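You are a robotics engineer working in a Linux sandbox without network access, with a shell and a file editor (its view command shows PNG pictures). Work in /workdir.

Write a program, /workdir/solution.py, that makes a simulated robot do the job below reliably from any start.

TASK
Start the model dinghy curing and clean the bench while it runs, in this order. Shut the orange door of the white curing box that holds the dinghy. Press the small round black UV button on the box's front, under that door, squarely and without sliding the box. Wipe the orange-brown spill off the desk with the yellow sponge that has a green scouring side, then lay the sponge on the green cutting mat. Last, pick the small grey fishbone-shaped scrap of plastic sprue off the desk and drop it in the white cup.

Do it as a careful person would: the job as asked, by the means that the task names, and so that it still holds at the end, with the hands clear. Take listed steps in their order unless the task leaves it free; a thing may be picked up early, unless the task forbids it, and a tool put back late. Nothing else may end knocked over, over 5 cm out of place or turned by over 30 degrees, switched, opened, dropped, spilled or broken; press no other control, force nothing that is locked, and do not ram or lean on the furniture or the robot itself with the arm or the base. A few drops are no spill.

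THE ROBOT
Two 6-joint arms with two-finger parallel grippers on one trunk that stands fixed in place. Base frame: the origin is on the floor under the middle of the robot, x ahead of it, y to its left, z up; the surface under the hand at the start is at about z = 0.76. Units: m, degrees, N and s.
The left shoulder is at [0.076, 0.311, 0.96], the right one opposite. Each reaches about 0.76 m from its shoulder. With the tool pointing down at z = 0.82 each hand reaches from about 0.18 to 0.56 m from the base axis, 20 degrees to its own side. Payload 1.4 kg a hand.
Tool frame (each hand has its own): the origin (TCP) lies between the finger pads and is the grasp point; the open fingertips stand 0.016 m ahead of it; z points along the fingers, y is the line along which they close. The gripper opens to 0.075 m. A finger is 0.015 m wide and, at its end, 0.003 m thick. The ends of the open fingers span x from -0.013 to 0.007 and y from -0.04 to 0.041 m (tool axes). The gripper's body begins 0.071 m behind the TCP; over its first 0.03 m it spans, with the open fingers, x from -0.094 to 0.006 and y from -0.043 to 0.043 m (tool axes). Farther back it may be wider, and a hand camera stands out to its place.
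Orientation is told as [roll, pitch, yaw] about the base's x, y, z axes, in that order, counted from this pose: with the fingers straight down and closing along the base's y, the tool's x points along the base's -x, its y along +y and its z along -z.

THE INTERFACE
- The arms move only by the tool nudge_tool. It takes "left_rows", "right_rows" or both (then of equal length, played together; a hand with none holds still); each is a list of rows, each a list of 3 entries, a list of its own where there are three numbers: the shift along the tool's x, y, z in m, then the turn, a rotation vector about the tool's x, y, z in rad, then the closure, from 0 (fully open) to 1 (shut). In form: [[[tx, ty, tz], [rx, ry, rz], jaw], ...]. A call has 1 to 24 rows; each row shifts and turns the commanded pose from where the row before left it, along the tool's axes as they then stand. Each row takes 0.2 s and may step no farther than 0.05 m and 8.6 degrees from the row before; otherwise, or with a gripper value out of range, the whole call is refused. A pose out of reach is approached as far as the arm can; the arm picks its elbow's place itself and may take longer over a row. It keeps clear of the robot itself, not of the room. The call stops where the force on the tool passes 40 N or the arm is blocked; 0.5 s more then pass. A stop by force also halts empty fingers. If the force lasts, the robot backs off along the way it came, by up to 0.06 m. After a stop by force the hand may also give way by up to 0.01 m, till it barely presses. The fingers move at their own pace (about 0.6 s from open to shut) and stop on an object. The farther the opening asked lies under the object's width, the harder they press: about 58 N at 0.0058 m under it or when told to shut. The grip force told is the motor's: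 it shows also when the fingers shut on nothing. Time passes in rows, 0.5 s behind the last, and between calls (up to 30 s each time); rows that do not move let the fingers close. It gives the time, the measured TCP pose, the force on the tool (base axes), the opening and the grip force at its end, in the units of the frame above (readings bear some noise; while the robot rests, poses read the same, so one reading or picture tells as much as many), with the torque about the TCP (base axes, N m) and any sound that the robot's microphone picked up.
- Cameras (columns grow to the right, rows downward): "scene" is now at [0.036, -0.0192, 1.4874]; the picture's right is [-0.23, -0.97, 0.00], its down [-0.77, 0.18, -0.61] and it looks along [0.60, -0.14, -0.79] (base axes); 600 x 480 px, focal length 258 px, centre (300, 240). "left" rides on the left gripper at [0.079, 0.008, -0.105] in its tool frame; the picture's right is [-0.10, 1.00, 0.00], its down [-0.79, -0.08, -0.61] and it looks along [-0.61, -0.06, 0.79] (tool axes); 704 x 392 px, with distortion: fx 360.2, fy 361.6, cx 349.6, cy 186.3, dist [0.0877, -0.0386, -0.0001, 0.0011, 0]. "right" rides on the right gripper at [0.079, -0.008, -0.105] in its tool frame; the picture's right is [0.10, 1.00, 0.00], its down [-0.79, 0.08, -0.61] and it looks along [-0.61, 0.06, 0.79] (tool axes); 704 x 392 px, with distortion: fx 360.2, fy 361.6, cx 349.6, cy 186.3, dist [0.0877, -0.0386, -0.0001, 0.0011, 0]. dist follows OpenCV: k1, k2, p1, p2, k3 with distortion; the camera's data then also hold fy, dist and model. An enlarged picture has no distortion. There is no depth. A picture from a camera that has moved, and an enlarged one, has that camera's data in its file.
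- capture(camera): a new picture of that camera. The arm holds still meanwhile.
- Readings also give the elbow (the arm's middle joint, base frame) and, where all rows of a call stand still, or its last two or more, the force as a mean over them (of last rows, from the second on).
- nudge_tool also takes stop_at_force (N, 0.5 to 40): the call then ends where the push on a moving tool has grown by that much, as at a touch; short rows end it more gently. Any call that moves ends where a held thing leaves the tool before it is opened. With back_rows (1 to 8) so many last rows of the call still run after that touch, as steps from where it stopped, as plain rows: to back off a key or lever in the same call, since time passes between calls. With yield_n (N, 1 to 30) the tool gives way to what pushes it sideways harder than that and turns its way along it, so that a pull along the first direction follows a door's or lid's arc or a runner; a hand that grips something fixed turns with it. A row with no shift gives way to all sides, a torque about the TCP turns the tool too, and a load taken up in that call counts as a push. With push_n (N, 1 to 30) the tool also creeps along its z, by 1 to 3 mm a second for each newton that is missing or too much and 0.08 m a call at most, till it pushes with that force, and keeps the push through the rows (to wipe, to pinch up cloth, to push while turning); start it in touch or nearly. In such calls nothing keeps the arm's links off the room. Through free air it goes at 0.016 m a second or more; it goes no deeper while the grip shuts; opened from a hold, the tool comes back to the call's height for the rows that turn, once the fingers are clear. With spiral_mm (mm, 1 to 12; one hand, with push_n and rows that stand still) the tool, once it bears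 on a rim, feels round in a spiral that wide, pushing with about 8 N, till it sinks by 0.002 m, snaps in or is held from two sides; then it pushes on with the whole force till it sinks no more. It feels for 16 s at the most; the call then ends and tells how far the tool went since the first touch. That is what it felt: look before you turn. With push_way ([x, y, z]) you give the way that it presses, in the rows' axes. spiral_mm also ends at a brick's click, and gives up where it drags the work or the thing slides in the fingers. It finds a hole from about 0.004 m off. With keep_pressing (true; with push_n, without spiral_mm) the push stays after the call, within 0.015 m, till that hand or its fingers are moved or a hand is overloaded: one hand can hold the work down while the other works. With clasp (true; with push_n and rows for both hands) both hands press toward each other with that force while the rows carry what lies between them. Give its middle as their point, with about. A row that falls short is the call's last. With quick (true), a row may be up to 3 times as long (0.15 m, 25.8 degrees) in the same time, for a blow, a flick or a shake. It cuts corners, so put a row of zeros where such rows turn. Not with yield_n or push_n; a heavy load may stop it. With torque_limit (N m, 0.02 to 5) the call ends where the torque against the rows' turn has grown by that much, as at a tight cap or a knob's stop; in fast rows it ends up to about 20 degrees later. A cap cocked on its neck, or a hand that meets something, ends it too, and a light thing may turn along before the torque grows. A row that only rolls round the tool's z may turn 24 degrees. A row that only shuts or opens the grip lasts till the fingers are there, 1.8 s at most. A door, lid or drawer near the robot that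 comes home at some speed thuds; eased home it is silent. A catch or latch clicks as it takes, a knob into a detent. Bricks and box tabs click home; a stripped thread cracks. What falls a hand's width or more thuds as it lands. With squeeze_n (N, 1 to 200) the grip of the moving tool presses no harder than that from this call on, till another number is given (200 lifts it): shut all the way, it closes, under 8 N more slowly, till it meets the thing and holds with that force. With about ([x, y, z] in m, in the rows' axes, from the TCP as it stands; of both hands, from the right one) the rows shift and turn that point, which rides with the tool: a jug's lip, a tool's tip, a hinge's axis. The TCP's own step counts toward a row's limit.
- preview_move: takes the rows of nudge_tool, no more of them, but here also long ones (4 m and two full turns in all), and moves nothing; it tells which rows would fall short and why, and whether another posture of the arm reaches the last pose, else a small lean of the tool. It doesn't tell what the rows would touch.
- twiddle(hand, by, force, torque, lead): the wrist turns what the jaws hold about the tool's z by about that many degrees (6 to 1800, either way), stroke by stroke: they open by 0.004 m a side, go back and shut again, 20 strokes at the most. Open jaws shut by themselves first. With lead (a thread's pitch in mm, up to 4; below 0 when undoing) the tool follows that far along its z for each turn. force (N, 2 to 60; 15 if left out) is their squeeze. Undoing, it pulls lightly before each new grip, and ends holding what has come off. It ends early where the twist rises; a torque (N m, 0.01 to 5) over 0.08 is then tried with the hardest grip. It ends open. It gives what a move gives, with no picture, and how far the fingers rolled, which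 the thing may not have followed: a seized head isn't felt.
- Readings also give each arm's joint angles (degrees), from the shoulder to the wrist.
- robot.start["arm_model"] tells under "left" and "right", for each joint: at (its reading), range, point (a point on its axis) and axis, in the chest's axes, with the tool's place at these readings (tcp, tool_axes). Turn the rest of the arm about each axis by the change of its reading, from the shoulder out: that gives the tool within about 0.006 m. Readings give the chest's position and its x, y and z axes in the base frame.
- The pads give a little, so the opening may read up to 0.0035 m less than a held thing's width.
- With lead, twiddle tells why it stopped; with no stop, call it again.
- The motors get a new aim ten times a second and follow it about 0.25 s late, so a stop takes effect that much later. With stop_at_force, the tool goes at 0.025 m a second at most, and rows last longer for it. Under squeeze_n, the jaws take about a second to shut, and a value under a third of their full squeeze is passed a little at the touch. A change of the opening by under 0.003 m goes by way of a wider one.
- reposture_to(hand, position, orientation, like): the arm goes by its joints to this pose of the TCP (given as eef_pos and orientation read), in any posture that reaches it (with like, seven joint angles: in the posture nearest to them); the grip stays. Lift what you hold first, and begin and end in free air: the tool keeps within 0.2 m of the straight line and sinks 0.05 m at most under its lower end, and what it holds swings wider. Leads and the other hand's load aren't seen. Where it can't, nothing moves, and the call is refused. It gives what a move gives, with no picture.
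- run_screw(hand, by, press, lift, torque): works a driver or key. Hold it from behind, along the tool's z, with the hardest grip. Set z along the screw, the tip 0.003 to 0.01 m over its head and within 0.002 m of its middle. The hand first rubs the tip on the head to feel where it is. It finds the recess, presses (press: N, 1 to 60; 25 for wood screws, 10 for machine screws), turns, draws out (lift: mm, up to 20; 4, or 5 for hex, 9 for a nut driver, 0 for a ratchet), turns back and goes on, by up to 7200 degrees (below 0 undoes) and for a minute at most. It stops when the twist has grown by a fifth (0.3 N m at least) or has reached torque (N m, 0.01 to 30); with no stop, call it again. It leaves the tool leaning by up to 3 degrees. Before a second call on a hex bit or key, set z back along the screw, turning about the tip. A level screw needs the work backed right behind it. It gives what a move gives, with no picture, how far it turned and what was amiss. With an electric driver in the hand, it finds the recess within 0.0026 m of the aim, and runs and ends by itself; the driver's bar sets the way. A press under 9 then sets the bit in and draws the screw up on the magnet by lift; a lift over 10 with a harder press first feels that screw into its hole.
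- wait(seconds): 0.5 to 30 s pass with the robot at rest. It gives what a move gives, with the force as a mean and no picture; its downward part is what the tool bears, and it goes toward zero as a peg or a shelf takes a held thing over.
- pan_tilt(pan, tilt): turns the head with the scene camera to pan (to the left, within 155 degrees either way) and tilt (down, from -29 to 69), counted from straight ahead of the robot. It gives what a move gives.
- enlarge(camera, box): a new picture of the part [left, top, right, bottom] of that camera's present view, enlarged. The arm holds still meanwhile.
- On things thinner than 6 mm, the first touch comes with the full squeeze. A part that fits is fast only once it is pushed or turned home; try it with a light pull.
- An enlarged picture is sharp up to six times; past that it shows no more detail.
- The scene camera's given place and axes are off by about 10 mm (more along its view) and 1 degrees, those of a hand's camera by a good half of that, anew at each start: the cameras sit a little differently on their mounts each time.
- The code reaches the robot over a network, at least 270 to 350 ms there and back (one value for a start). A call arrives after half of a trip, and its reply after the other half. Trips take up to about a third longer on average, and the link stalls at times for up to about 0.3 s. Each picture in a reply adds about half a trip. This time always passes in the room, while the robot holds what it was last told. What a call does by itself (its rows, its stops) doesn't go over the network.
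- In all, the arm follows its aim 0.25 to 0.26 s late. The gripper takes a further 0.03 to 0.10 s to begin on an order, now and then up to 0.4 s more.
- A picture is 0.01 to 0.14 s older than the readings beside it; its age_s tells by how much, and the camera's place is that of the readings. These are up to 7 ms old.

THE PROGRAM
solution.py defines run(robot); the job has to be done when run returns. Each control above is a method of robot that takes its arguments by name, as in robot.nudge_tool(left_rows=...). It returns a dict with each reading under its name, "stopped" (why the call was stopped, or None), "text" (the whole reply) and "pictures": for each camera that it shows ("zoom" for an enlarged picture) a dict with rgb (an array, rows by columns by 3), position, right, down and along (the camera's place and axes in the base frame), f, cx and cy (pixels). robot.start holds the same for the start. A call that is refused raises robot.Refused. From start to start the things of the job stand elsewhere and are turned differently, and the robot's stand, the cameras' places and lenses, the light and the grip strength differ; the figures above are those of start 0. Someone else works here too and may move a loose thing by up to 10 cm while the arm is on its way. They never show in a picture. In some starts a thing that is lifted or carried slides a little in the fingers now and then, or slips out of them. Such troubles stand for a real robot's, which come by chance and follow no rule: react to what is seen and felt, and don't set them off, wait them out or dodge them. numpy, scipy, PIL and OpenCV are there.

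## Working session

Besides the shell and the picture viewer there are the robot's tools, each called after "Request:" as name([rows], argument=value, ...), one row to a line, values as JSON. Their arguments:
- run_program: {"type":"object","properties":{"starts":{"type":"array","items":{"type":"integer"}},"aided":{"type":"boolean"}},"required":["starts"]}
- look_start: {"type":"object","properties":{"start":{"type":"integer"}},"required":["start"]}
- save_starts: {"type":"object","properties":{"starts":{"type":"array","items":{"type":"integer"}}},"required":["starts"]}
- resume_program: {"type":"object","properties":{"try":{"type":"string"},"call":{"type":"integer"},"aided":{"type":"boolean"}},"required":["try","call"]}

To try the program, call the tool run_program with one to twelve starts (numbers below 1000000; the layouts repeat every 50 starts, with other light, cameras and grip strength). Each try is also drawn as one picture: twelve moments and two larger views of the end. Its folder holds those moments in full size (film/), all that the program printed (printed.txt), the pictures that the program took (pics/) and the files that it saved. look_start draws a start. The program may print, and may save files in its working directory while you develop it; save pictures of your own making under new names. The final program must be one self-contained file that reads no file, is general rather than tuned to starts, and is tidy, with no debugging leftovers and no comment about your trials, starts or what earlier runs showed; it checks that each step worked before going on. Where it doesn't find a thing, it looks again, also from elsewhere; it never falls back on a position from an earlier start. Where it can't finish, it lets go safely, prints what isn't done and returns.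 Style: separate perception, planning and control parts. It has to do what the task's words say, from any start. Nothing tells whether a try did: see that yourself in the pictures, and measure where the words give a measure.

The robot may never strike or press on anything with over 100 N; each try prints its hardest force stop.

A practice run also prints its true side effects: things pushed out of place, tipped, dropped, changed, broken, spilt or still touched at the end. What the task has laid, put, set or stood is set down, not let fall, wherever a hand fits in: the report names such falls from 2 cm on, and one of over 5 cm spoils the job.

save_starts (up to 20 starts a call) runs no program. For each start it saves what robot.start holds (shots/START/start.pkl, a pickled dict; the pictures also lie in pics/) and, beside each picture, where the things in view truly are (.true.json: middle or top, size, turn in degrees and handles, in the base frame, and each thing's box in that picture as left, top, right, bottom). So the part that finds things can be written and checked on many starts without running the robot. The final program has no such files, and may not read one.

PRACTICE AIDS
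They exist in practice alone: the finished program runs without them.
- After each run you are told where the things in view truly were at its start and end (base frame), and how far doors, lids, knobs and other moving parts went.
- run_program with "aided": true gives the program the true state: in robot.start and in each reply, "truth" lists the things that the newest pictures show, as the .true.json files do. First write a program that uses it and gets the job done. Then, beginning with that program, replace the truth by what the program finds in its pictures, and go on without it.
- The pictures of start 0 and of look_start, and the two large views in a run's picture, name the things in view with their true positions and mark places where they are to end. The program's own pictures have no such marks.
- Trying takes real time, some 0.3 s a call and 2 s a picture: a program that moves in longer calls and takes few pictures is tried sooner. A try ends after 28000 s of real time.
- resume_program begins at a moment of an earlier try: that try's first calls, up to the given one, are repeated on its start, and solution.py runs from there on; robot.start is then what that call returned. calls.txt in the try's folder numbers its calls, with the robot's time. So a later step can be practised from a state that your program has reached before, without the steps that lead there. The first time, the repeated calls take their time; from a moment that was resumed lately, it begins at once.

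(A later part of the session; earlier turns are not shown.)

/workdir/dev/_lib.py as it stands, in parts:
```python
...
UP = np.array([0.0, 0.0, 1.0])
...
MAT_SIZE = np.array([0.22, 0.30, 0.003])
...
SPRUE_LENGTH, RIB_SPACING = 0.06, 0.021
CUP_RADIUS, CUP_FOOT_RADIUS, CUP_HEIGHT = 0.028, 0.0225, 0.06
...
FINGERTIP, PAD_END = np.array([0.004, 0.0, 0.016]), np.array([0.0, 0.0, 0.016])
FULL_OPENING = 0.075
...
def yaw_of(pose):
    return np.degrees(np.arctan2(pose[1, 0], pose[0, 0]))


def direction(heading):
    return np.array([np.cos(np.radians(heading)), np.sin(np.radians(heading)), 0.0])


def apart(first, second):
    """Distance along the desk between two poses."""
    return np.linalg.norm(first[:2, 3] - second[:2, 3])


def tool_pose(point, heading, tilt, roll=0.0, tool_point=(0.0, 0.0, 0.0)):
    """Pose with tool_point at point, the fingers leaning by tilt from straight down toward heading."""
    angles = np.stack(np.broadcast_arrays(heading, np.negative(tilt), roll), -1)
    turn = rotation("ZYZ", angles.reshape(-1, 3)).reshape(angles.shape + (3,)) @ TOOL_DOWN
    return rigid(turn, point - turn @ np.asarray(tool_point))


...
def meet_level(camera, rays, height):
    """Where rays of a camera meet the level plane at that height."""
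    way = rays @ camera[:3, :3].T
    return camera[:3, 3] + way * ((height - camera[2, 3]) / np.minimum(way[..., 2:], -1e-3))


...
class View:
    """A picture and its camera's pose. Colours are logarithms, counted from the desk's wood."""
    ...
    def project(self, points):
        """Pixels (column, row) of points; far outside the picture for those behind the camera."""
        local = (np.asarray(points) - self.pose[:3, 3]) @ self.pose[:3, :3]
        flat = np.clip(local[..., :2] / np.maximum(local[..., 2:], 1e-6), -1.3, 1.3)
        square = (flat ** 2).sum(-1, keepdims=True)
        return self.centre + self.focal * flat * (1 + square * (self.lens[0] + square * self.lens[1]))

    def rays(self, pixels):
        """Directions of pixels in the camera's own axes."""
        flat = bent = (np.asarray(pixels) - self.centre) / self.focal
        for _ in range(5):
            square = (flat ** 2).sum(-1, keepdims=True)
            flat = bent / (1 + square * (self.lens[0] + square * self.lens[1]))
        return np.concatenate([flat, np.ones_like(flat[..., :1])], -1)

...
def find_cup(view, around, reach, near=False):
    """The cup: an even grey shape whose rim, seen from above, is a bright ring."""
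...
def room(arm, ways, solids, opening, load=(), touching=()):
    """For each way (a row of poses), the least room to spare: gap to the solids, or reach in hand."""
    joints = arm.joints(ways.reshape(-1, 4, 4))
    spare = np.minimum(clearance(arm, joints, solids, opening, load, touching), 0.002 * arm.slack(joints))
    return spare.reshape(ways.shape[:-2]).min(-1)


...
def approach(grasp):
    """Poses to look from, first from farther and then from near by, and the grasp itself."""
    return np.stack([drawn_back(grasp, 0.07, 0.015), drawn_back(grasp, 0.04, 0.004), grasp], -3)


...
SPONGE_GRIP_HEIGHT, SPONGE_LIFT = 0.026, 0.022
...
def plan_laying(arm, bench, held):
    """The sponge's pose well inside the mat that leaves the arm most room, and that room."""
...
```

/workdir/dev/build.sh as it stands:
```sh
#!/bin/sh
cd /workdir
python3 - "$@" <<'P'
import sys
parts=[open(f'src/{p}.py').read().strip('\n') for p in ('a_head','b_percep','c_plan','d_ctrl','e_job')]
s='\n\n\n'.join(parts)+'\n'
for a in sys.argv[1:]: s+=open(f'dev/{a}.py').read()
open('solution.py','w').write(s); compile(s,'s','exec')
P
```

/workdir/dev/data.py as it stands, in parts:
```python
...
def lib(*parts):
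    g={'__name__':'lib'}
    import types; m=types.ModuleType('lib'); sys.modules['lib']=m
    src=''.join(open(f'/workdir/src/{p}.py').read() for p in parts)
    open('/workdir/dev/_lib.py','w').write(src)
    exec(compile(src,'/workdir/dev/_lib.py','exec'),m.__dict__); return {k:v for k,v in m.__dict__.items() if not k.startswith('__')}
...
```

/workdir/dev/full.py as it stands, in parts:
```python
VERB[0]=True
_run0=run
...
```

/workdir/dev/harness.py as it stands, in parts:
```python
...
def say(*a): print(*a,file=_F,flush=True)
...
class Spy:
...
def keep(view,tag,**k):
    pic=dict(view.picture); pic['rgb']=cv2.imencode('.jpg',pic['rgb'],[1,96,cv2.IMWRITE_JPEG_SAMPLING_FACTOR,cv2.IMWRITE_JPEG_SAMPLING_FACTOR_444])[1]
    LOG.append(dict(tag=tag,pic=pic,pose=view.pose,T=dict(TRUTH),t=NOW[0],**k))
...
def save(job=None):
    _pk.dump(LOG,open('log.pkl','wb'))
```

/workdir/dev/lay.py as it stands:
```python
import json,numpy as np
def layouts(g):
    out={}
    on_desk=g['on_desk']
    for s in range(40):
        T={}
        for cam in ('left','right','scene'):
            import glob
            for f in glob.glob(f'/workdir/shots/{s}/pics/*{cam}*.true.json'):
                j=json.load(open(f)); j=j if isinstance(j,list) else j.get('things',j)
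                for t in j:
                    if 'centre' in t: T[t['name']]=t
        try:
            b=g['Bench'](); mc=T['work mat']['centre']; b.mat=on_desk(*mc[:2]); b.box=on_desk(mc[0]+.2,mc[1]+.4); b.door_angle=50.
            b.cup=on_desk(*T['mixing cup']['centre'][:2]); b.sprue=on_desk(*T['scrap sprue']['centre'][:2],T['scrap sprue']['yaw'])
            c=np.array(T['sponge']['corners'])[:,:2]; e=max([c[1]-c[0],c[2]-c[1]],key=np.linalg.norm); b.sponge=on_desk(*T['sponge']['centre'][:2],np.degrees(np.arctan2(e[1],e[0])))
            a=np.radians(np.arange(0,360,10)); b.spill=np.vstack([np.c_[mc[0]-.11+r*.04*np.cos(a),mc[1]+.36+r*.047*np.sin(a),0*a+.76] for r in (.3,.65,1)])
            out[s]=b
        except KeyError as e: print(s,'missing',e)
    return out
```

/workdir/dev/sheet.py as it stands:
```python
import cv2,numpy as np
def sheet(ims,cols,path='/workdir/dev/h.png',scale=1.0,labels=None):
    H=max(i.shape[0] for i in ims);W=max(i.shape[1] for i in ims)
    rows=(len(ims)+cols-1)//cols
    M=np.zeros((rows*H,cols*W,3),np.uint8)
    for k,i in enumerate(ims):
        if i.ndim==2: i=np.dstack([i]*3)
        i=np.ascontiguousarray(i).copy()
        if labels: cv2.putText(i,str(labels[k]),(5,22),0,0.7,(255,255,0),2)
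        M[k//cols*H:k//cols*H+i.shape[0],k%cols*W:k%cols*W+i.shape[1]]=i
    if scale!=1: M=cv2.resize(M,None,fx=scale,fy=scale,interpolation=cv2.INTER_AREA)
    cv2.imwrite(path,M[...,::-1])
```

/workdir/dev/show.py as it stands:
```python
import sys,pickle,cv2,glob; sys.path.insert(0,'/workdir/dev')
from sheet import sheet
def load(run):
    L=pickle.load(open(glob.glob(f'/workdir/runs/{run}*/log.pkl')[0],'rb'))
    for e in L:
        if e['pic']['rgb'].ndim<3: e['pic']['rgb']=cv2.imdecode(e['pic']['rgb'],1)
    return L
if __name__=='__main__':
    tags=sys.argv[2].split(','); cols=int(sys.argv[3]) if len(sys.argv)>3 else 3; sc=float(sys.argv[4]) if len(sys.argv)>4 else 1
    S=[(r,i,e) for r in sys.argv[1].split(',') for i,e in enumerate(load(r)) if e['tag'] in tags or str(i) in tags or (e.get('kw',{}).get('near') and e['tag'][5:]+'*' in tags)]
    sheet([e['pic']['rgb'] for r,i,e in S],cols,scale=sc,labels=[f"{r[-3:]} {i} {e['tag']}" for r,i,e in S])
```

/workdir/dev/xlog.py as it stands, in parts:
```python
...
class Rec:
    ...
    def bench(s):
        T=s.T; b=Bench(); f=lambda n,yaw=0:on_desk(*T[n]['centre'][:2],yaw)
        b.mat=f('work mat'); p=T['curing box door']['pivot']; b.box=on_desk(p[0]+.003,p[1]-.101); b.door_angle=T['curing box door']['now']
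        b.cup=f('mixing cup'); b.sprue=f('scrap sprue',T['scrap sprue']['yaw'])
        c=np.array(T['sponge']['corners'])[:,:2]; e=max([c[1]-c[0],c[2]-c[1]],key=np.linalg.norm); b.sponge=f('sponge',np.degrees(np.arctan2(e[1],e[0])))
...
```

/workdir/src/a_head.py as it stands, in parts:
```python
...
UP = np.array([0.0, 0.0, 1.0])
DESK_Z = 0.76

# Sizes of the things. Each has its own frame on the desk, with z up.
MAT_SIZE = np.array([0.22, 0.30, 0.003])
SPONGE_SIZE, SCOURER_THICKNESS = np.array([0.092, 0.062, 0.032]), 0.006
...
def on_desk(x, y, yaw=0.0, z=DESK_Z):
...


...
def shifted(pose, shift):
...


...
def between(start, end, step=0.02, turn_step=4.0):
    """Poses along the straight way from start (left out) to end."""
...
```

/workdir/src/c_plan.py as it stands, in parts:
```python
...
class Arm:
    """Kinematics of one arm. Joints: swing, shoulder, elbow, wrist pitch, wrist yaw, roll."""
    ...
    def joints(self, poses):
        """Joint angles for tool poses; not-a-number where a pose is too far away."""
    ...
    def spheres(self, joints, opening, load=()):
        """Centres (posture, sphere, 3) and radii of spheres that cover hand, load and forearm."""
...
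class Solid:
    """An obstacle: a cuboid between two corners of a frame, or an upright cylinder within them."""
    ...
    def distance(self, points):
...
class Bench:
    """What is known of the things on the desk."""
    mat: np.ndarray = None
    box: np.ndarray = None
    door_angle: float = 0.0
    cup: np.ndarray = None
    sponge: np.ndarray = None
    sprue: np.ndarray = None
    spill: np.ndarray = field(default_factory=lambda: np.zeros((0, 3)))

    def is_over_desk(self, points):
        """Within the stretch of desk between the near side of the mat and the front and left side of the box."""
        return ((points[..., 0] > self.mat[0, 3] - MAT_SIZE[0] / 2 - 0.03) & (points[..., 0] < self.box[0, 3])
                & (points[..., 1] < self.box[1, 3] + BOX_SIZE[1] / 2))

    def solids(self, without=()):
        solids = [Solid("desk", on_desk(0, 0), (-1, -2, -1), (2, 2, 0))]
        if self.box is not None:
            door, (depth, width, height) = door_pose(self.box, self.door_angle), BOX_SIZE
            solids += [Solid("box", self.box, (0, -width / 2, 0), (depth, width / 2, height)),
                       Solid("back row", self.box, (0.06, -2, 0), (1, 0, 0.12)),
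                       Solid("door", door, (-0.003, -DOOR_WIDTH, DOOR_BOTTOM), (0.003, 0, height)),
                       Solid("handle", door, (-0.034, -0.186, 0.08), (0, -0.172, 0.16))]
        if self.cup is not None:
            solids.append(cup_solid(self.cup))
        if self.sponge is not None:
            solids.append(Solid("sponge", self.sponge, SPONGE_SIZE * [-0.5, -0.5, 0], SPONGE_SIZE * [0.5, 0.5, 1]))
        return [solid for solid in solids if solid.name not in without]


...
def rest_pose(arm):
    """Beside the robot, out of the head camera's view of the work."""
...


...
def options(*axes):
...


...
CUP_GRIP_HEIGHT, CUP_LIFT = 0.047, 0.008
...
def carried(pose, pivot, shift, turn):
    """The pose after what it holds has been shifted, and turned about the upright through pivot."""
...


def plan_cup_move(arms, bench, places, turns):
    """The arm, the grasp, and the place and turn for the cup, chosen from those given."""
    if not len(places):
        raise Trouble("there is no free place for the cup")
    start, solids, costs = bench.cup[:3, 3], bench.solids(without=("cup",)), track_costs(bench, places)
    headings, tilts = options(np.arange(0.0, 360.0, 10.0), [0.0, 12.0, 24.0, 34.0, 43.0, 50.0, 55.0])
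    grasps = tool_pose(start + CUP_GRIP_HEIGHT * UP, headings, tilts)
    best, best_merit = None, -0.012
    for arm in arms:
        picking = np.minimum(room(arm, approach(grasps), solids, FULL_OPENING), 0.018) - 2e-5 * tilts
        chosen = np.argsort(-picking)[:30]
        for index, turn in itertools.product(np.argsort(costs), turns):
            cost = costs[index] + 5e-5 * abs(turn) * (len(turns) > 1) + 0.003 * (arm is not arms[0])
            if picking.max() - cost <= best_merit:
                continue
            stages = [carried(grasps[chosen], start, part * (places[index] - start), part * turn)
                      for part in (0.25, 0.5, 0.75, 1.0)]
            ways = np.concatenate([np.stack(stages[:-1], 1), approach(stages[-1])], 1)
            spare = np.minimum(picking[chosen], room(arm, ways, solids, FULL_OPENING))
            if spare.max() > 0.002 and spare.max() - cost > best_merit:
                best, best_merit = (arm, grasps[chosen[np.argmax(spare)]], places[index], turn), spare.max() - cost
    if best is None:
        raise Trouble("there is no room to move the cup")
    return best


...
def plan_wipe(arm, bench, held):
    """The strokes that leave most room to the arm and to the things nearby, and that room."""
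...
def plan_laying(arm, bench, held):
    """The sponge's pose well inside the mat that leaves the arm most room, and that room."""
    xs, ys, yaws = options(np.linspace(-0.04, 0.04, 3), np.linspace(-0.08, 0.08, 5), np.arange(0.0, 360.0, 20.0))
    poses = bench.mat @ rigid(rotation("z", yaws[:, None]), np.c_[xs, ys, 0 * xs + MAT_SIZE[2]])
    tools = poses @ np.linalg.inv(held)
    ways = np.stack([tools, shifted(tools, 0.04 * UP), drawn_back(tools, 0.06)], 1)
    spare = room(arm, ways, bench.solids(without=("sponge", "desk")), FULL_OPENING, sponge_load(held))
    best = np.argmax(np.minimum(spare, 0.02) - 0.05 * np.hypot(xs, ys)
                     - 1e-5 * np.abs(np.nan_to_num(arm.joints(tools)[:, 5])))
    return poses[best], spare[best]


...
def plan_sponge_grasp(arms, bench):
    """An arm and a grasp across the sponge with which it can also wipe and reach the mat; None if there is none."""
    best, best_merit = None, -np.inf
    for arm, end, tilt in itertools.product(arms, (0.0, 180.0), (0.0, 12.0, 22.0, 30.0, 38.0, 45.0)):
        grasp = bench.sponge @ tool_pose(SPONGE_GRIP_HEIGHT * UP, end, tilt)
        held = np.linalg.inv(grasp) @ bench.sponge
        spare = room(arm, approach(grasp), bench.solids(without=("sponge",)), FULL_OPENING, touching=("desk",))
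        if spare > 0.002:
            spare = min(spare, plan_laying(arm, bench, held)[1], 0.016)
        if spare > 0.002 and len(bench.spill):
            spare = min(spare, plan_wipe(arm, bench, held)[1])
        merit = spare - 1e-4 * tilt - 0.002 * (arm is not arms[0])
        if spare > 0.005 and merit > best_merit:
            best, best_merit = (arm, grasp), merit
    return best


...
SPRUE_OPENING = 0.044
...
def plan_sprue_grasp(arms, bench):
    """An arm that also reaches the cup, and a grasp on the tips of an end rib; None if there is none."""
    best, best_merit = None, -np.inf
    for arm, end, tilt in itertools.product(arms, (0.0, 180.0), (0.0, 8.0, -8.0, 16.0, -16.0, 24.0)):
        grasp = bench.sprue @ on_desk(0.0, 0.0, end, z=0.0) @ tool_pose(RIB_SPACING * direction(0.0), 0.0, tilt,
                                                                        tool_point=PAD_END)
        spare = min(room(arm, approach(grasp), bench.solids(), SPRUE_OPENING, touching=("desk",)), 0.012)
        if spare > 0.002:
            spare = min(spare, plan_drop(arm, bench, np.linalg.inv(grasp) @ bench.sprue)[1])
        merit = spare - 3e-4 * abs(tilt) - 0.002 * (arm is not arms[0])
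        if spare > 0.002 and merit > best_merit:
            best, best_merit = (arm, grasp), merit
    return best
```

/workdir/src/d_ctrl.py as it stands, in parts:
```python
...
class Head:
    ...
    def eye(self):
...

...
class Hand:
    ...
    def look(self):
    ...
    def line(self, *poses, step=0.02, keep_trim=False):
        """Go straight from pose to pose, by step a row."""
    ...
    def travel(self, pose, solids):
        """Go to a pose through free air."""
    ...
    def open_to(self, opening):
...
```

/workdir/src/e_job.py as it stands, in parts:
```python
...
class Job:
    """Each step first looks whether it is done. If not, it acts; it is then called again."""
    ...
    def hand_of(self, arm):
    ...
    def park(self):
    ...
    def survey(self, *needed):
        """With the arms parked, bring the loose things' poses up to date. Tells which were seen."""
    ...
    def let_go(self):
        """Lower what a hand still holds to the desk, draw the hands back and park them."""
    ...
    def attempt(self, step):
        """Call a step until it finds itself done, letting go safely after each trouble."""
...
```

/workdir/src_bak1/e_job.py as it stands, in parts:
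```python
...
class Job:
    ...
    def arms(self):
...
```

View /workdir/dev/h.png

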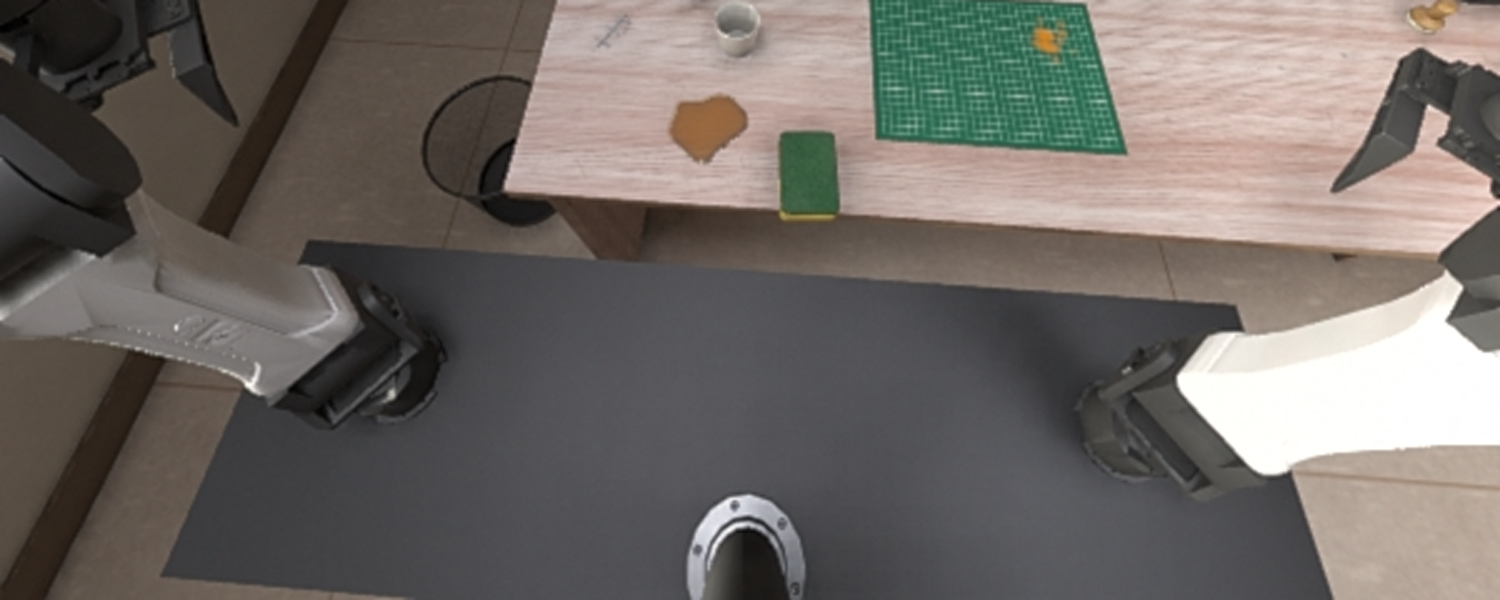

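```bash
cd /workdir; cat > dev/r1.py <<'P'
import sys; sys.path.insert(0,'/workdir/dev')
from data import *
from show import load
import json
g=lib('a_head','b_percep','c_plan'); globals().update(g)
L=load('018_start77'); e=[e for e in L if e['tag']=='find_box'][0]; v=View(e['pic'],e['pose']); print(v.rgb.shape, v.pose)
def P(u,w,z): return meet_level(v.pose,v.rays(np.array([[u/2.5,240+w/2.5]])),z)[0]
for z in (0.85,0.87,0.893):
    print(z,[P(*p,z) for p in [(308,240),(1237,305),(163,576),(392,367),(1135,420),(745,565),(804,565)]])
print('desk',P(505,193,.76),P(1430,255,.76))
P
python3 dev/r1.py
```

```text
(480, 600, 3) [[ 0.0507 -0.8225  0.5665  0.0293]
 [-0.9987 -0.0444  0.0249  0.0039]
 [ 0.0047 -0.567  -0.8237  1.4945]
 [ 0.      0.      0.      1.    ]]
0.85 [array([0.1666, 0.4347, 0.85  ]), array([ 0.1544, -0.4438,  0.85  ]), array([-0.0773,  0.4363,  0.85  ]), array([0.0658, 0.3147, 0.85  ]), array([ 0.0595, -0.3237,  0.85  ]), array([-0.0491, -0.0003,  0.85  ]), array([-0.0468, -0.0451,  0.85  ])]
0.87 [array([0.1624, 0.4214, 0.87  ]), array([ 0.1505, -0.4299,  0.87  ]), array([-0.074 ,  0.4229,  0.87  ]), array([0.0646, 0.3051, 0.87  ]), array([ 0.0586, -0.3136,  0.87  ]), array([-0.0467, -0.0002,  0.87  ]), array([-0.0445, -0.0436,  0.87  ])]
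0.893 [array([0.1575, 0.406 , 0.893 ]), array([ 0.146 , -0.4139,  0.893 ]), array([-0.0702,  0.4074,  0.893 ]), array([0.0633, 0.294 , 0.893 ]), array([ 0.0575, -0.3019,  0.893 ]), array([-0.0439, -0.    ,  0.893 ]), array([-0.0418, -0.0418,  0.893 ])]
desk [0.2485 0.2922 0.76  ] [ 0.2339 -0.7376  0.76  ]
```

```bash
cd /workdir; grep -n -B6 -A6 "out of reach" runs/018_start76/log.txt | cut -c1-260 | head -40; cat > dev/r2.py <<'P'
import sys; sys.path.insert(0,'/workdir/dev')
from data import *
from show import load
g=lib('a_head','b_percep','c_plan'); globals().update(g)
f=g['best_place']; res=[]
def w(*a,**k):
    r=f(*a,**k); res.append(r); return r
sys.modules['lib'].best_place=w
ims=[];lab=[]
for r in sys.argv[1].split(','):
    n=0
    for i,e in enumerate(load(r)):
        if e.get('kw',{}).get('near') and e['tag']=='find_cup' and e['result'] is None and n<int(sys.argv[2]):
            n+=1; v=View(e['pic'],e['pose']); find_cup(v,*e['args'],**e['kw']); p,s=res[-1]
            im=cv2.resize(v.rgb,None,fx=3,fy=3,interpolation=cv2.INTER_CUBIC)
            for rad,h in ((CUP_RADIUS,CUP_HEIGHT),(CUP_FOOT_RADIUS,0)):
                for a in range(0,360,15): cv2.circle(im,tuple(((v.project(p[:3,3]+rad*direction(a)+h*UP)+.5)*3).astype(int).tolist()),2,(0,0,255),-1)
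            ims.append(im[:660,700:1500]); lab.append('%s %d %.2f %s'%(r[-2:],i,s,((p[:3,3]-e['args'][0])*1e3).round()))
sheet(ims,3,scale=0.7,labels=lab)
P
python3 dev/r2.py 018_start71,018_start75,018_start76 2
```

```text
267- #90 t411 sponge* [254.4 -44.  765.1] -13 0.98
268-   188 fol r t413.5 pos [251.5 -39.6 787.6] err [-2.8  4.3 -3.6] F [1.4, 3.5, 0.9] gap 0.075 0.1
269-   190 set r t415.6 pos [252.9 -45.3 787.6] err [-1.5 -1.3 -3.5] F [-0.1, 1.4, -0.5] gap 0.075 0.3
270-   191 gri r t420.3 pos [253.2 -46.5 790. ] err [-1.1 -2.6 -1.1] F [0.2, 0.2, 0.5] gap 0.0374 9.2
271-   193 fol r t428.8 pos [352.2 100.9 807.2] err [ 0.3  3.8 -4.8] F [3.5, 5.0, 1.3] gap 0.035 9.4
272- #91 t429 cup None 0.39
273:  [195 t433.6]  ["right hand out of reach, approached as far as the arm can: row 17 (row 17: the arm would meet the robot's body; short by 0.009 m and 0.0 degrees)"]
274-   195 STOP r t433.6 pos [290.1  71.2 791. ] err [0. 0. 0.] F [1.8, -4.2, 5.5] gap 0.0351 10.6
275-   195 fol r t433.6 pos [290.1  71.2 791. ] err [0. 0. 0.] F [1.8, -4.2, 5.5] gap 0.0351 10.6
276:!! Trouble wipe_and_lay_sponge the right arm was stopped: out of reach
277-== let_go t434 call 195
278-   196 fol r t434.7 pos [289.3  71.9 790.6] err [-0.8  0.7  2.6] F [1.8, -5.4, 4.8] gap 0.0351 10.1
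279-   197 ope r t436.1 pos [277.8  71.4 783.8] err [-12.3   0.2  -4.2] F [0.8, -1.2, 3.0] gap 0.075 0.1
280-   198 fol r t438.4 pos [270.4  60.9 846.9] err [-14.6  -7.  -20.8] F [-0.7, -2.5, -4.1] gap 0.075 0.0
281-   200 fol r t448.2 pos [ 204.2 -500.8 1016.9] err [ 4.2 -0.8 16.9] F [1.1, 1.1, -0.7] gap 0.075 0.0
282-   201 ren r t449.3 pos [ 200.5 -500.4  999.9] err [ 0.5 -0.4 -0.1] F [2.1, -1.1, 1.9] gap 0.075 0.0
```

View /workdir/dev/h.png

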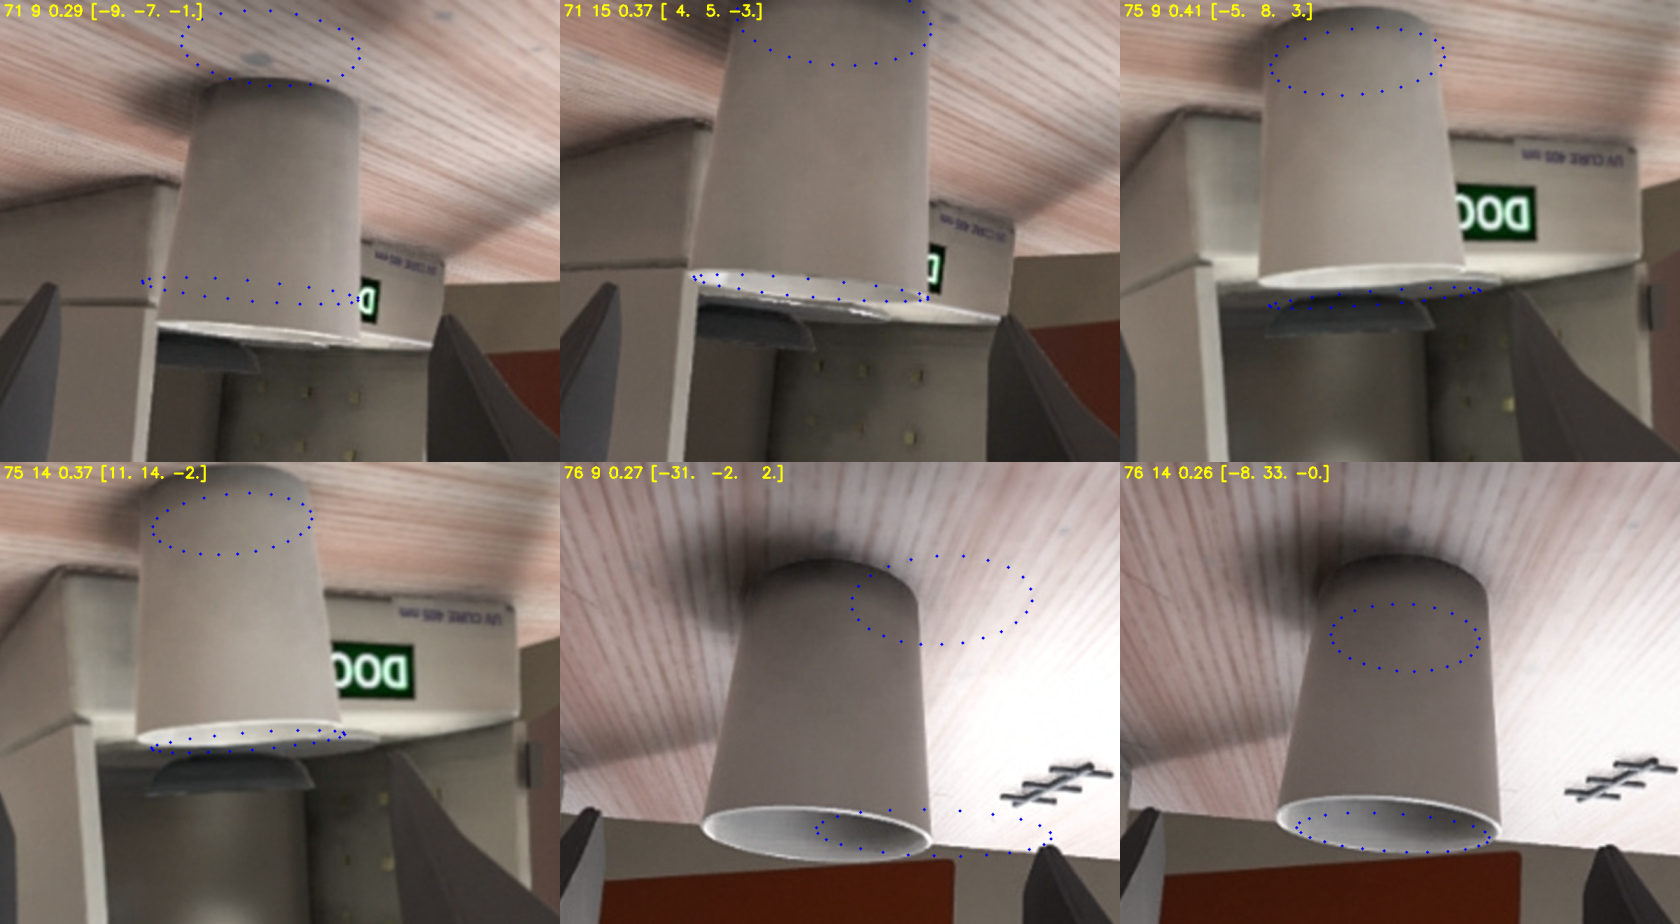

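```bash
cd /workdir; cat > dev/r3.py <<'P'
import sys; sys.path.insert(0,'/workdir/dev')
from data import *
from show import load
import os
D=[]
for d in sorted(glob.glob('/workdir/runs/*/log.pkl')):
    r=d.split('/')[-2]
    try: L=load(r)
    except Exception as ex: print(r,'skip'); continue
    seen=[]
    for i,e in enumerate(L):
        if not isinstance(e,dict): continue
        if e.get('tag')=='find_cup' and e.get('kw',{}).get('near'):
            if any(np.abs(e['pose']-p).max()<0.012 for p in seen): continue
            seen.append(e['pose']); e['name']=r[:3]+'_'+r.split('start')[1]+' %d'%i; D.append(e)
    s=[e['pose'][:3,3]-e['args'][0]-[0,0,.04] for e in D if e['name'].startswith(r[:3]+'_'+r.split('start')[1]+' ')]
    print(r,[int(np.degrees(np.arctan2(a[2],np.hypot(*a[:2])))) for a in s],end='; ')
pickle.dump(D,open('/workdir/dev/cups.pkl','wb')); print(len(D))
P
python3 dev/r3.py
```

```text
005_start3 []; 006_start11 []; 006_start4 []; 006_start6 []; 006_start8 []; 007_start37 []; 008_start37 []; 009_start50 []; 009_start52 []; 009_start53 []; 009_start57 []; 010_start51 []; 010_start54 []; 010_start55 []; 010_start56 []; 010_start58 []; 010_start59 []; 010_start60 []; 010_start61 []; 010_start62 []; 010_start63 []; 010_start64 []; 010_start65 []; 011_start67 []; 012_start66 []; 012_start68 [30, 26, 19]; 013_start66 [12]; 013_start69 [32]; 014_start66 [21]; 014_start68 [21, 21, 20, 20, 17]; 014_start69 [32, 32, 63, 63, 18]; 016_start68 []; 017_start68 [22, 22, 46]; 018_start70 [30, 28, 28, 28, 18]; 018_start71 [9, 9, 21, 20, 21, 20, 23, 21, 23, 21, 14, 14]; 018_start72 [18]; 018_start73 [18]; 018_start74 [18]; 018_start75 [9, 9, 11, 10, 12]; 018_start76 [17, 19]; 018_start77 [28, 27, 61, 59, 15]; 51
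```

```bash
cd /workdir; cp -r src src_bak2; python3 - <<'P'
import re
p='src/c_plan.py'; s=open(p).read()
s=s.replace('''        solids = [Solid("desk", on_desk(0, 0), (-1, -2, -1), (2, 2, 0))]
''','''        solids = [Solid("desk", on_desk(0, 0), (-1, -2, -1), (2, 2, 0)),
                  Solid("stand", np.eye(4), (-1, -STAND_CORNER[1], 0), STAND_CORNER)]
''')
open(p,'w').write(s)
p='src/a_head.py'; s=open(p).read()
s=s.replace('''DESK_Z = 0.76
''','''DESK_Z = 0.76
# The front left top corner of the plate that the robot's arms stand on.
STAND_CORNER = (0.155, 0.42, 0.895)
''')
open(p,'w').write(s)
P
cat > dev/r4.py <<'P'
import sys,time; sys.path.insert(0,'/workdir/dev')
from data import *
from lay import layouts
g=lib('a_head','b_percep','c_plan'); globals().update(g)
B=layouts(g); L,R=Arm(1),Arm(-1)
b=B[26]; b.door_angle=50; stand=[s for s in b.solids() if s.name=='stand']
sol=Bench.solids; Bench.solids=lambda s,without=(): sol(s,tuple(without)+('stand',))
arm,gr=plan_sponge_grasp([L,R],b); held=np.linalg.inv(gr)@b.sponge
st,_=plan_wipe(arm,b,held); print(arm.side,np.degrees(np.arccos(-gr[2,2])))
t=shifted(st@np.linalg.inv(held),-0.008*UP); way=np.concatenate([between(a,c,0.01) for a,c in zip(t,t[1:])])
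c,r=arm.spheres(arm.joints(way),0.035); d=stand[0].distance(c)-r
for w,dd,cc in zip(way,d,c): print(w[:3,3].round(3),(dd.min()*1e3).round(),dd.argmin(),cc[dd.argmin()].round(3))
P
python3 dev/r4.py | head -30; python3 dev/q2.py
```

```text
-1 0.0
[0.249 0.059 0.778] -8.0 16 [0.164 0.073 0.862]
[0.254 0.067 0.778] -4.0 16 [0.168 0.081 0.862]
[0.259 0.076 0.778] 1.0 16 [0.173 0.089 0.862]
[0.264 0.084 0.778] 6.0 16 [0.178 0.098 0.862]
[0.269 0.092 0.778] 11.0 16 [0.183 0.106 0.862]
[0.273 0.101 0.778] 16.0 16 [0.188 0.114 0.862]
[0.278 0.109 0.778] 21.0 16 [0.193 0.123 0.862]
[0.283 0.117 0.778] 25.0 16 [0.197 0.131 0.862]
[0.288 0.126 0.778] 30.0 16 [0.202 0.139 0.862]
[0.293 0.134 0.778] 35.0 16 [0.207 0.148 0.862]
[0.301 0.129 0.778] 44.0 16 [0.216 0.143 0.862]
[0.31  0.124 0.778] 52.0 16 [0.224 0.138 0.862]
[0.318 0.119 0.778] 61.0 16 [0.233 0.133 0.862]
[0.327 0.114 0.778] 69.0 16 [0.241 0.128 0.862]
[0.336 0.109 0.778] 78.0 16 [0.25  0.123 0.862]
[0.331 0.101 0.778] 73.0 16 [0.245 0.115 0.862]
[0.326 0.093 0.778] 68.0 16 [0.24  0.106 0.862]
[0.321 0.084 0.778] 63.0 16 [0.235 0.098 0.862]
[0.316 0.076 0.778] 59.0 16 [0.231 0.09  0.862]
[0.311 0.068 0.778] 54.0 16 [0.226 0.081 0.862]
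[0.307 0.059 0.778] 49.0 16 [0.221 0.073 0.862]
[0.302 0.051 0.778] 44.0 16 [0.216 0.065 0.862]
[0.297 0.043 0.778] 39.0 16 [0.211 0.056 0.862]
[0.292 0.034 0.778] 34.0 16 [0.206 0.048 0.862]
[0.287 0.026 0.778] 30.0 16 [0.202 0.039 0.862]
[0.28  0.03  0.778] 23.0 16 [0.195 0.044 0.862]
[0.273 0.034 0.778] 15.0 16 [0.187 0.048 0.862]
[0.266 0.038 0.778] 8.0 16 [0.18  0.052 0.862]
[0.271 0.047 0.778] 13.0 16 [0.185 0.06  0.862]
 0 L hid 0.00 h22 L t 8 st62 sp18 v41  0.6s |  1 TypeError('cannot unpack non-iterable NoneType object') 0.2s
 2 L hid 0.00 h22 L t 0 st65 sp20 v37  0.9s |  3 L hid 0.00 h22 L t 0 st65 sp20 v37  0.8s
 4 L hid 0.00 h22 L t 8 st62 sp18 v38  0.8s |  5 L hid 0.00 h22 L t 0 st65 sp20 v37  0.8s
 6 L hid 0.00 h22 L t 0 st70 sp20 v37  0.8s |  7 L hid 0.00 h22 L t 0 st65 sp20 v37  0.9s
 8 L hid 0.00 h22 L t 0 st65 sp20 v37  0.8s |  9 R hid 0.00 h22 L t 0 st65 sp20 v37  0.8s
10 R hid 0.00 h22 L t16 st49 sp20 v46  0.5s | 11 R hid 0.00 h22 L t 0 st65 sp20 v37  0.9s
12 L hid 0.00 h22 L tnan st65 sp20 v37  0.8s | 13 L hid 0.00 h22 L t 0 st65 sp20 v37  1.0s
14 L hid 0.00 h22 L t 0 st65 sp20 v37  0.6s | 15 TypeError('cannot unpack non-iterable NoneType object') 0.2s
16 R hid 0.00 h22 L t 0 st65 sp20 v37  0.8s | 17 L hid 0.00 h22 L t 8 st63 sp20 v33  0.6s
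18 L hid 0.00 h22 L t 0 st65 sp20 v37  0.8s | 19 L hid 0.00 h22 L t 8 st62 sp18 v41  0.8s
20 L hid 0.00 h22 L t 0 st65 sp20 v37  0.6s | 21 L hid 0.00 h22 L t16 st49 sp20 v46  0.8s
22 L hid 0.00 h22 L t 0 st65 sp20 v37  0.7s | 23 L hid 0.00 h22 L t 8 st62 sp18 v41  0.7s
24 L hid 0.00 h22 L t 0 st70 sp20 v31  0.9s | 25 L hid 0.00 h22 L t 0 st70 sp16 v37  1.0s
26 TypeError('cannot unpack non-iterable NoneType object') 0.0s | 27 R hid 0.00 h22 L t 0 st65 sp20 v37  0.5s
28 L hid 0.00 h22 L t 0 st65 sp20 v37  0.8s | 29 L hid 0.00 h22 L t 0 st65 sp20 v37  0.8s
30 L hid 0.00 h22 L t 0 st65 sp20 v37  0.7s | 31 L hid 0.00 h22 L t 0 st65 sp20 v37  0.8s
32 L hid 0.00 h22 L t 8 st62 sp18 v41  0.7s | 33 L hid 0.00 h22 L t 0 st65 sp20 v37  0.8s
34 L hid 0.00 h22 L t 0 st65 sp20 v37  0.7s | 35 L hid 0.00 h22 L t 0 st65 sp20 v37  0.9s
36 L hid 0.00 h22 L t 0 st65 sp20 v37  0.9s | 37 R hid 0.00 h22 L t 0 st65 sp20 v37  0.6s
38 L hid 0.00 h22 L t 0 st65 sp20 v37  0.9s | 39 R hid 0.00 h22 L t 0 st70 sp19 v37  0.8s/workdir/dev/q2.py:17: RuntimeWarning: invalid value encountered in arccos
  out+='%s t%2.0f st%2.0f sp%2.0f v%2.0f '%('LR'[arm is R],np.degrees(np.arccos(-gr[2,2])),np.degrees(np.arcsin(abs((way[0]@held)[2,0]))),sp*1e3,1e3*room(arm,v[None,None],b.solids(),SPRUE_OPENING,sprue_load(held))[0])
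```

```bash
cd /workdir; cat > dev/r5.py <<'P'
import sys,time; sys.path.insert(0,'/workdir/dev')
from data import *
from lay import layouts
g=lib('a_head','b_percep','c_plan'); globals().update(g)
B=layouts(g); L,R=Arm(1),Arm(-1)
print('sponge',[(s,*(b.sponge[:2,3]*100).round().astype(int).tolist(),int(yaw_of(b.sponge)+90)%180-90) for s,b in B.items()])
for s in (1,15,26):
    b=B[s]; b.door_angle=0; print(s,b.sponge[:2,3],yaw_of(b.sponge),b.spill.mean(0),b.cup[:2,3])
    for arm,end,tilt in itertools.product((L,R),(0.,180.),(-30,-20,-10,0,12,22,30)):
        grasp = b.sponge @ tool_pose(SPONGE_GRIP_HEIGHT * UP, end, tilt); held = np.linalg.inv(grasp) @ b.sponge
        sp=room(arm, approach(grasp), b.solids(without=("sponge",)), FULL_OPENING, touching=("desk",))
        if sp>-0.02: print('  ',arm.side,end,tilt,'%.0f %.0f %.0f'%(sp*1e3,plan_laying(arm,b,held)[1]*1e3,plan_wipe(arm,b,held)[1]*1e3))
P
python3 dev/r5.py
```

```text
sponge [(0, 51, -5, -73), (1, 34, 3, -10), (2, 42, 0, 2), (3, 29, 1, 48), (4, 29, -4, -64), (5, 48, 7, 78), (6, 42, -2, 11), (7, 31, -7, -73), (8, 43, 8, -13), (9, 32, -3, -29), (10, 32, -8, -10), (11, 42, -5, 25), (12, 32, -2, -87), (13, 37, 4, 67), (14, 48, 4, 12), (15, 32, 2, -13), (16, 43, -8, -88), (17, 25, 5, -49), (18, 40, 4, 34), (19, 42, -3, 11), (20, 37, -2, -17), (21, 43, -1, 33), (22, 24, -4, 75), (23, 30, 4, 42), (24, 38, 4, 73), (25, 36, 0, 48), (26, 26, -5, -13), (27, 29, -5, 4), (28, 39, 4, -6), (29, 41, -1, 31), (30, 37, 0, 13), (31, 29, -2, 52), (32, 41, 2, 88), (33, 40, 8, 5), (34, 26, -2, 73), (35, 42, -1, 70), (36, 38, 1, 30), (37, 36, 3, 0), (38, 39, 0, 27), (39, 38, -7, -74)]
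1 [0.343 0.03 ] 170.3266445675965 [0.39 0.18 0.76] [0.449 0.031]
   1 180.0 -10 5 -1000 27
   1 180.0 0 21 -1000 29
   1 180.0 12 39 -1000 50
   1 180.0 22 12 4 52
   1 180.0 30 -14 30 52
   -1 0.0 -30 21 36 -1000
   -1 0.0 -20 17 26 -1000
   -1 0.0 -10 11 25 -1000
   -1 180.0 -10 5 25 -1000
   -1 180.0 0 21 20 -1000
   -1 180.0 12 39 45 -1000
   -1 180.0 22 12 62 -1000
   -1 180.0 30 -14 73 -1000
15 [0.321 0.019] 167.6805547433634 [0.34 0.18 0.76] [0.48  0.091]
   1 180.0 -10 33 14 28
   1 180.0 0 44 -1000 39
   1 180.0 12 29 -1000 29
   1 180.0 22 1 30 42
   -1 0.0 -30 11 21 -1000
   -1 0.0 -20 27 38 -1000
   -1 0.0 -10 20 21 -1000
   -1 0.0 0 9 42 -1000
   -1 180.0 -20 15 38 -1000
   -1 180.0 -10 34 21 -1000
   -1 180.0 0 44 42 -1000
   -1 180.0 12 29 63 -1000
   -1 180.0 22 1 77 -1000
26 [ 0.255 -0.05 ] 167.6805547433634 [0.29 0.08 0.76] [0.489 0.042]
   1 180.0 -20 3 -1000 31
   1 180.0 -10 17 -1000 27
   1 180.0 0 -8 -1000 29
   -1 0.0 -10 -17 40 18
   -1 0.0 0 -3 67 9
   -1 180.0 -30 30 24 12
   -1 180.0 -20 39 21 10
   -1 180.0 -10 17 40 18
   -1 180.0 0 -8 67 3
```

```bash
cd /workdir; python3 - <<'P'
p='src/c_plan.py'; s=open(p).read()
s=s.replace('''    spill: np.ndarray = field(default_factory=lambda: np.zeros((0, 3)))

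''','''    spill: np.ndarray = field(default_factory=lambda: np.zeros((0, 3)))
    tried_grasps: list = field(default_factory=list)

    def staleness(self, grasps):
        """A cost for each grasp that grows with the number of tries that ones like it have had."""
        cost = np.zeros(np.shape(grasps)[:-2])
        for tried in self.tried_grasps:
            difference = np.abs(grasps - tried)
            cost += 0.008 * ((difference[..., :3, 3].max(-1) < 0.015) & (difference.max((-2, -1)) < 0.22))
        return cost

''')
s=s.replace('''        picking = np.minimum(room(arm, approach(grasps), solids, FULL_OPENING), 0.018) - 2e-5 * tilts
        chosen = np.argsort(-picking)[:30]
        for index, turn in itertools.product(np.argsort(costs), turns):
            cost = costs[index] + 5e-5 * abs(turn) * (len(turns) > 1) + 0.003 * (arm is not arms[0])
            if picking.max() - cost <= best_merit:
                continue
            stages = [carried(grasps[chosen], start, part * (places[index] - start), part * turn)
                      for part in (0.25, 0.5, 0.75, 1.0)]
            ways = np.concatenate([np.stack(stages[:-1], 1), approach(stages[-1])], 1)
            spare = np.minimum(picking[chosen], room(arm, ways, solids, FULL_OPENING))
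            if spare.max() > 0.002 and spare.max() - cost > best_merit:
                best, best_merit = (arm, grasps[chosen[np.argmax(spare)]], places[index], turn), spare.max() - cost
''','''        picking = np.minimum(room(arm, approach(grasps), solids, FULL_OPENING), 0.018)
        drawback = 5e-5 * tilts + bench.staleness(grasps) + 0.003 * (arm is not arms[0])
        chosen = np.argsort(drawback - picking)[:30]
        for index, turn in itertools.product(np.argsort(costs), turns):
            cost = drawback[chosen] + costs[index] + 5e-5 * abs(turn) * (len(turns) > 1)
            if (picking[chosen] - cost).max() <= best_merit:
                continue
            stages = [carried(grasps[chosen], start, part * (places[index] - start), part * turn)
                      for part in (0.25, 0.5, 0.75, 1.0)]
            ways = np.concatenate([np.stack(stages[:-1], 1), approach(stages[-1])], 1)
            spare = np.minimum(picking[chosen], room(arm, ways, solids, FULL_OPENING))
            merit = np.where(spare > 0.002, spare - cost, -np.inf)
            if merit.max() > best_merit:
                best, best_merit = (arm, grasps[chosen[np.argmax(merit)]], places[index], turn), merit.max()
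''')
s=s.replace("    best, best_merit = None, -0.012\n","    best, best_merit = None, -0.025\n")
s=s.replace('''    """The sponge's pose well inside the mat that leaves the arm most room, and that room."""
    xs, ys, yaws = options(np.linspace(-0.04, 0.04, 3), np.linspace(-0.08, 0.08, 5), np.arange(0.0, 360.0, 20.0))
''','''    """The sponge's pose well inside the mat that leaves the arm most room, and that room.

    If the arm can't get there, it is a pose beside the mat, from where the other arm can take over.
    """
    xs, ys, yaws = options([-0.04, 0.0, 0.04], [-0.08, -0.04, 0.0, 0.04, 0.08, 0.2], np.arange(0.0, 360.0, 20.0))
''')
s=s.replace('''    best = np.argmax(np.minimum(spare, 0.02) - 0.05 * np.hypot(xs, ys)
                     - 1e-5 * np.abs(np.nan_to_num(arm.joints(tools)[:, 5])))
''','''    spare = np.minimum(spare, np.where(ys > MAT_SIZE[1] / 2, 0.006, 0.02))
    if bench.sprue is not None:
        spare[np.linalg.norm((poses - bench.sprue)[:, :2, 3], axis=1) < 0.09] = -1.0
    cost = 0.05 * np.minimum(np.hypot(xs, ys), 0.09) + 1e-5 * np.abs(np.nan_to_num(arm.joints(tools)[:, 5]))
    best = np.argmax(spare - cost)
''')
s=s.replace("itertools.product(arms, (0.0, 180.0), (0.0, 12.0, 22.0, 30.0, 38.0, 45.0)):","itertools.product(arms, (0.0, 180.0), (0, 10, -10, 20, -20, 28, -28, 36, 45)):")
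s=s.replace("merit = spare - 1e-4 * tilt - 0.002 * (arm is not arms[0])","merit = spare - 1e-4 * abs(tilt) - 0.002 * (arm is not arms[0]) - bench.staleness(grasp)")
s=s.replace("merit = spare - 3e-4 * abs(tilt) - 0.002 * (arm is not arms[0])","merit = spare - 3e-4 * abs(tilt) - 0.002 * (arm is not arms[0]) - bench.staleness(grasp)")
open(p,'w').write(s)
P
python3 dev/q2.py 2>/dev/null | cut -c1-30,50-82 | head -20
cat > dev/collect.py <<'P'

def run(robot):
    job=Job(Spy(robot)); rng=np.random.default_rng(int(robot.start['left_eef_pos'][0]*1e6)+int(robot.start['pictures']['scene']['rgb'][100,100].sum()))
    try:
        job.attempt(job.get_ready)
        for name,count in (('cup',7),('sponge',2),('sprue',3)):
            job.survey(name); b=job.bench
            for k in range(count):
                arm=job.arms[int(k%2==1)]; hand=job.hand_of(arm); P=getattr(b,name)
                if name=='cup':
                    h,t=options(np.arange(0.,360.,10.),[0.,12.,24.,34.,43.,50.,55.]); G=tool_pose(P[:3,3]+CUP_GRIP_HEIGHT*UP,h,t); op=FULL_OPENING
                elif name=='sponge':
                    h,t=options([0.,180.],[-28,-20,-10,0,10,20,28,36,45]); G=P@tool_pose(SPONGE_GRIP_HEIGHT*UP,h,t); op=FULL_OPENING
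                else:
                    h,t=options([0.,180.],[0,8,-8,16,-16,24]); G=np.array([P@on_desk(0,0,e,z=0)@tool_pose(RIB_SPACING*direction(0.),0.,tt,tool_point=PAD_END) for e,tt in zip(h,t)]); op=SPRUE_OPENING
                ok=room(arm,approach(G),b.solids(without=(name,)),op,touching=('desk',))>0.008
                if not ok.any(): continue
                i=rng.choice(np.nonzero(ok)[0]); A=approach(G[i])
                other=job.left if hand is job.right else job.right
                try:
                    if apart(other.goal,rest_pose(other.arm))>0.05: other.travel(rest_pose(other.arm),b.solids())
                    hand.open_to(op); hand.travel(A[0],b.solids()); keep(hand.look(),'near',name=name,exp=P,tilt=t[i],stage=0)
                    t0=TRUTH.get({'cup':'mixing cup','sponge':'sponge','sprue':'scrap sprue'}[name])
                    if np.hypot(*(np.array(t0['centre'][:2])-P[:2,3]))>0.025: job.survey(name); continue
                    hand.line(A[1],step=0.015); keep(hand.look(),'near',name=name,exp=P,tilt=t[i],stage=1); hand.line(A[0],step=0.015)
                except Trouble as e:
                    say('!!',e); job.let_go()
        job.park()
    finally: save()
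P
sed -i 's/^VERB\[0\]=True/VERB[0]=True/' dev/full.py; dev/build.sh harness collect
```

```text
 0 L hid 0.00 h22 L t 8 st62 sTypeError('cannot unpack non-iter
 2 L hid 0.00 h22 L t 0 st65 sL hid 0.00 h22 L t 0 st65 sp20 v3
 4 L hid 0.00 h22 L t 8 st62 sL hid 0.00 h22 L t 0 st65 sp20 v3
 6 L hid 0.00 h22 L t 0 st70 sR hid 0.00 h22 L t 0 st65 sp20 v3
 8 L hid 0.00 h22 L t 0 st65 sR hid 0.00 h22 L t 0 st65 sp20 v3
10 R hid 0.00 h22 L t16 st49 sR hid 0.00 h22 L t 0 st65 sp20 v3
12 L hid 0.00 h22 L tnan st65  L hid 0.00 h22 L t 0 st65 sp20 v
14 L hid 0.00 h22 L t 0 st65 sL hid 0.00 h22 L t16 st49 sp20 v4
16 R hid 0.00 h22 L t 0 st65 sL hid 0.00 h22 L t 8 st63 sp20 v3
18 L hid 0.00 h22 L t 0 st65 sL hid 0.00 h22 L t 8 st62 sp18 v4
20 L hid 0.00 h22 L t 0 st65 sL hid 0.00 h22 L t16 st49 sp20 v4
22 L hid 0.00 h22 L t 0 st65 sL hid 0.00 h22 L t 8 st62 sp18 v4
24 L hid 0.00 h22 L t 0 st70 sL hid 0.00 h22 L t 0 st70 sp16 v3
26 R hid 0.00 h22 L t 0 st65 sR hid 0.00 h22 L t 0 st65 sp20 v3
28 L hid 0.00 h22 L t 0 st65 sL hid 0.00 h22 L t 0 st65 sp20 v3
30 L hid 0.00 h22 L t 0 st65 sL hid 0.00 h22 L t 0 st65 sp20 v3
32 L hid 0.00 h22 L t 8 st62 sL hid 0.00 h22 L t 0 st65 sp20 v3
34 L hid 0.00 h22 L t 0 st65 sL hid 0.00 h22 L t 0 st65 sp20 v3
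36 L hid 0.00 h22 L t 0 st65 sR hid 0.00 h22 L t 0 st65 sp20 v3
38 L hid 0.00 h22 L t 0 st65 sR hid 0.00 h22 L t 0 st70 sp19 v3
```

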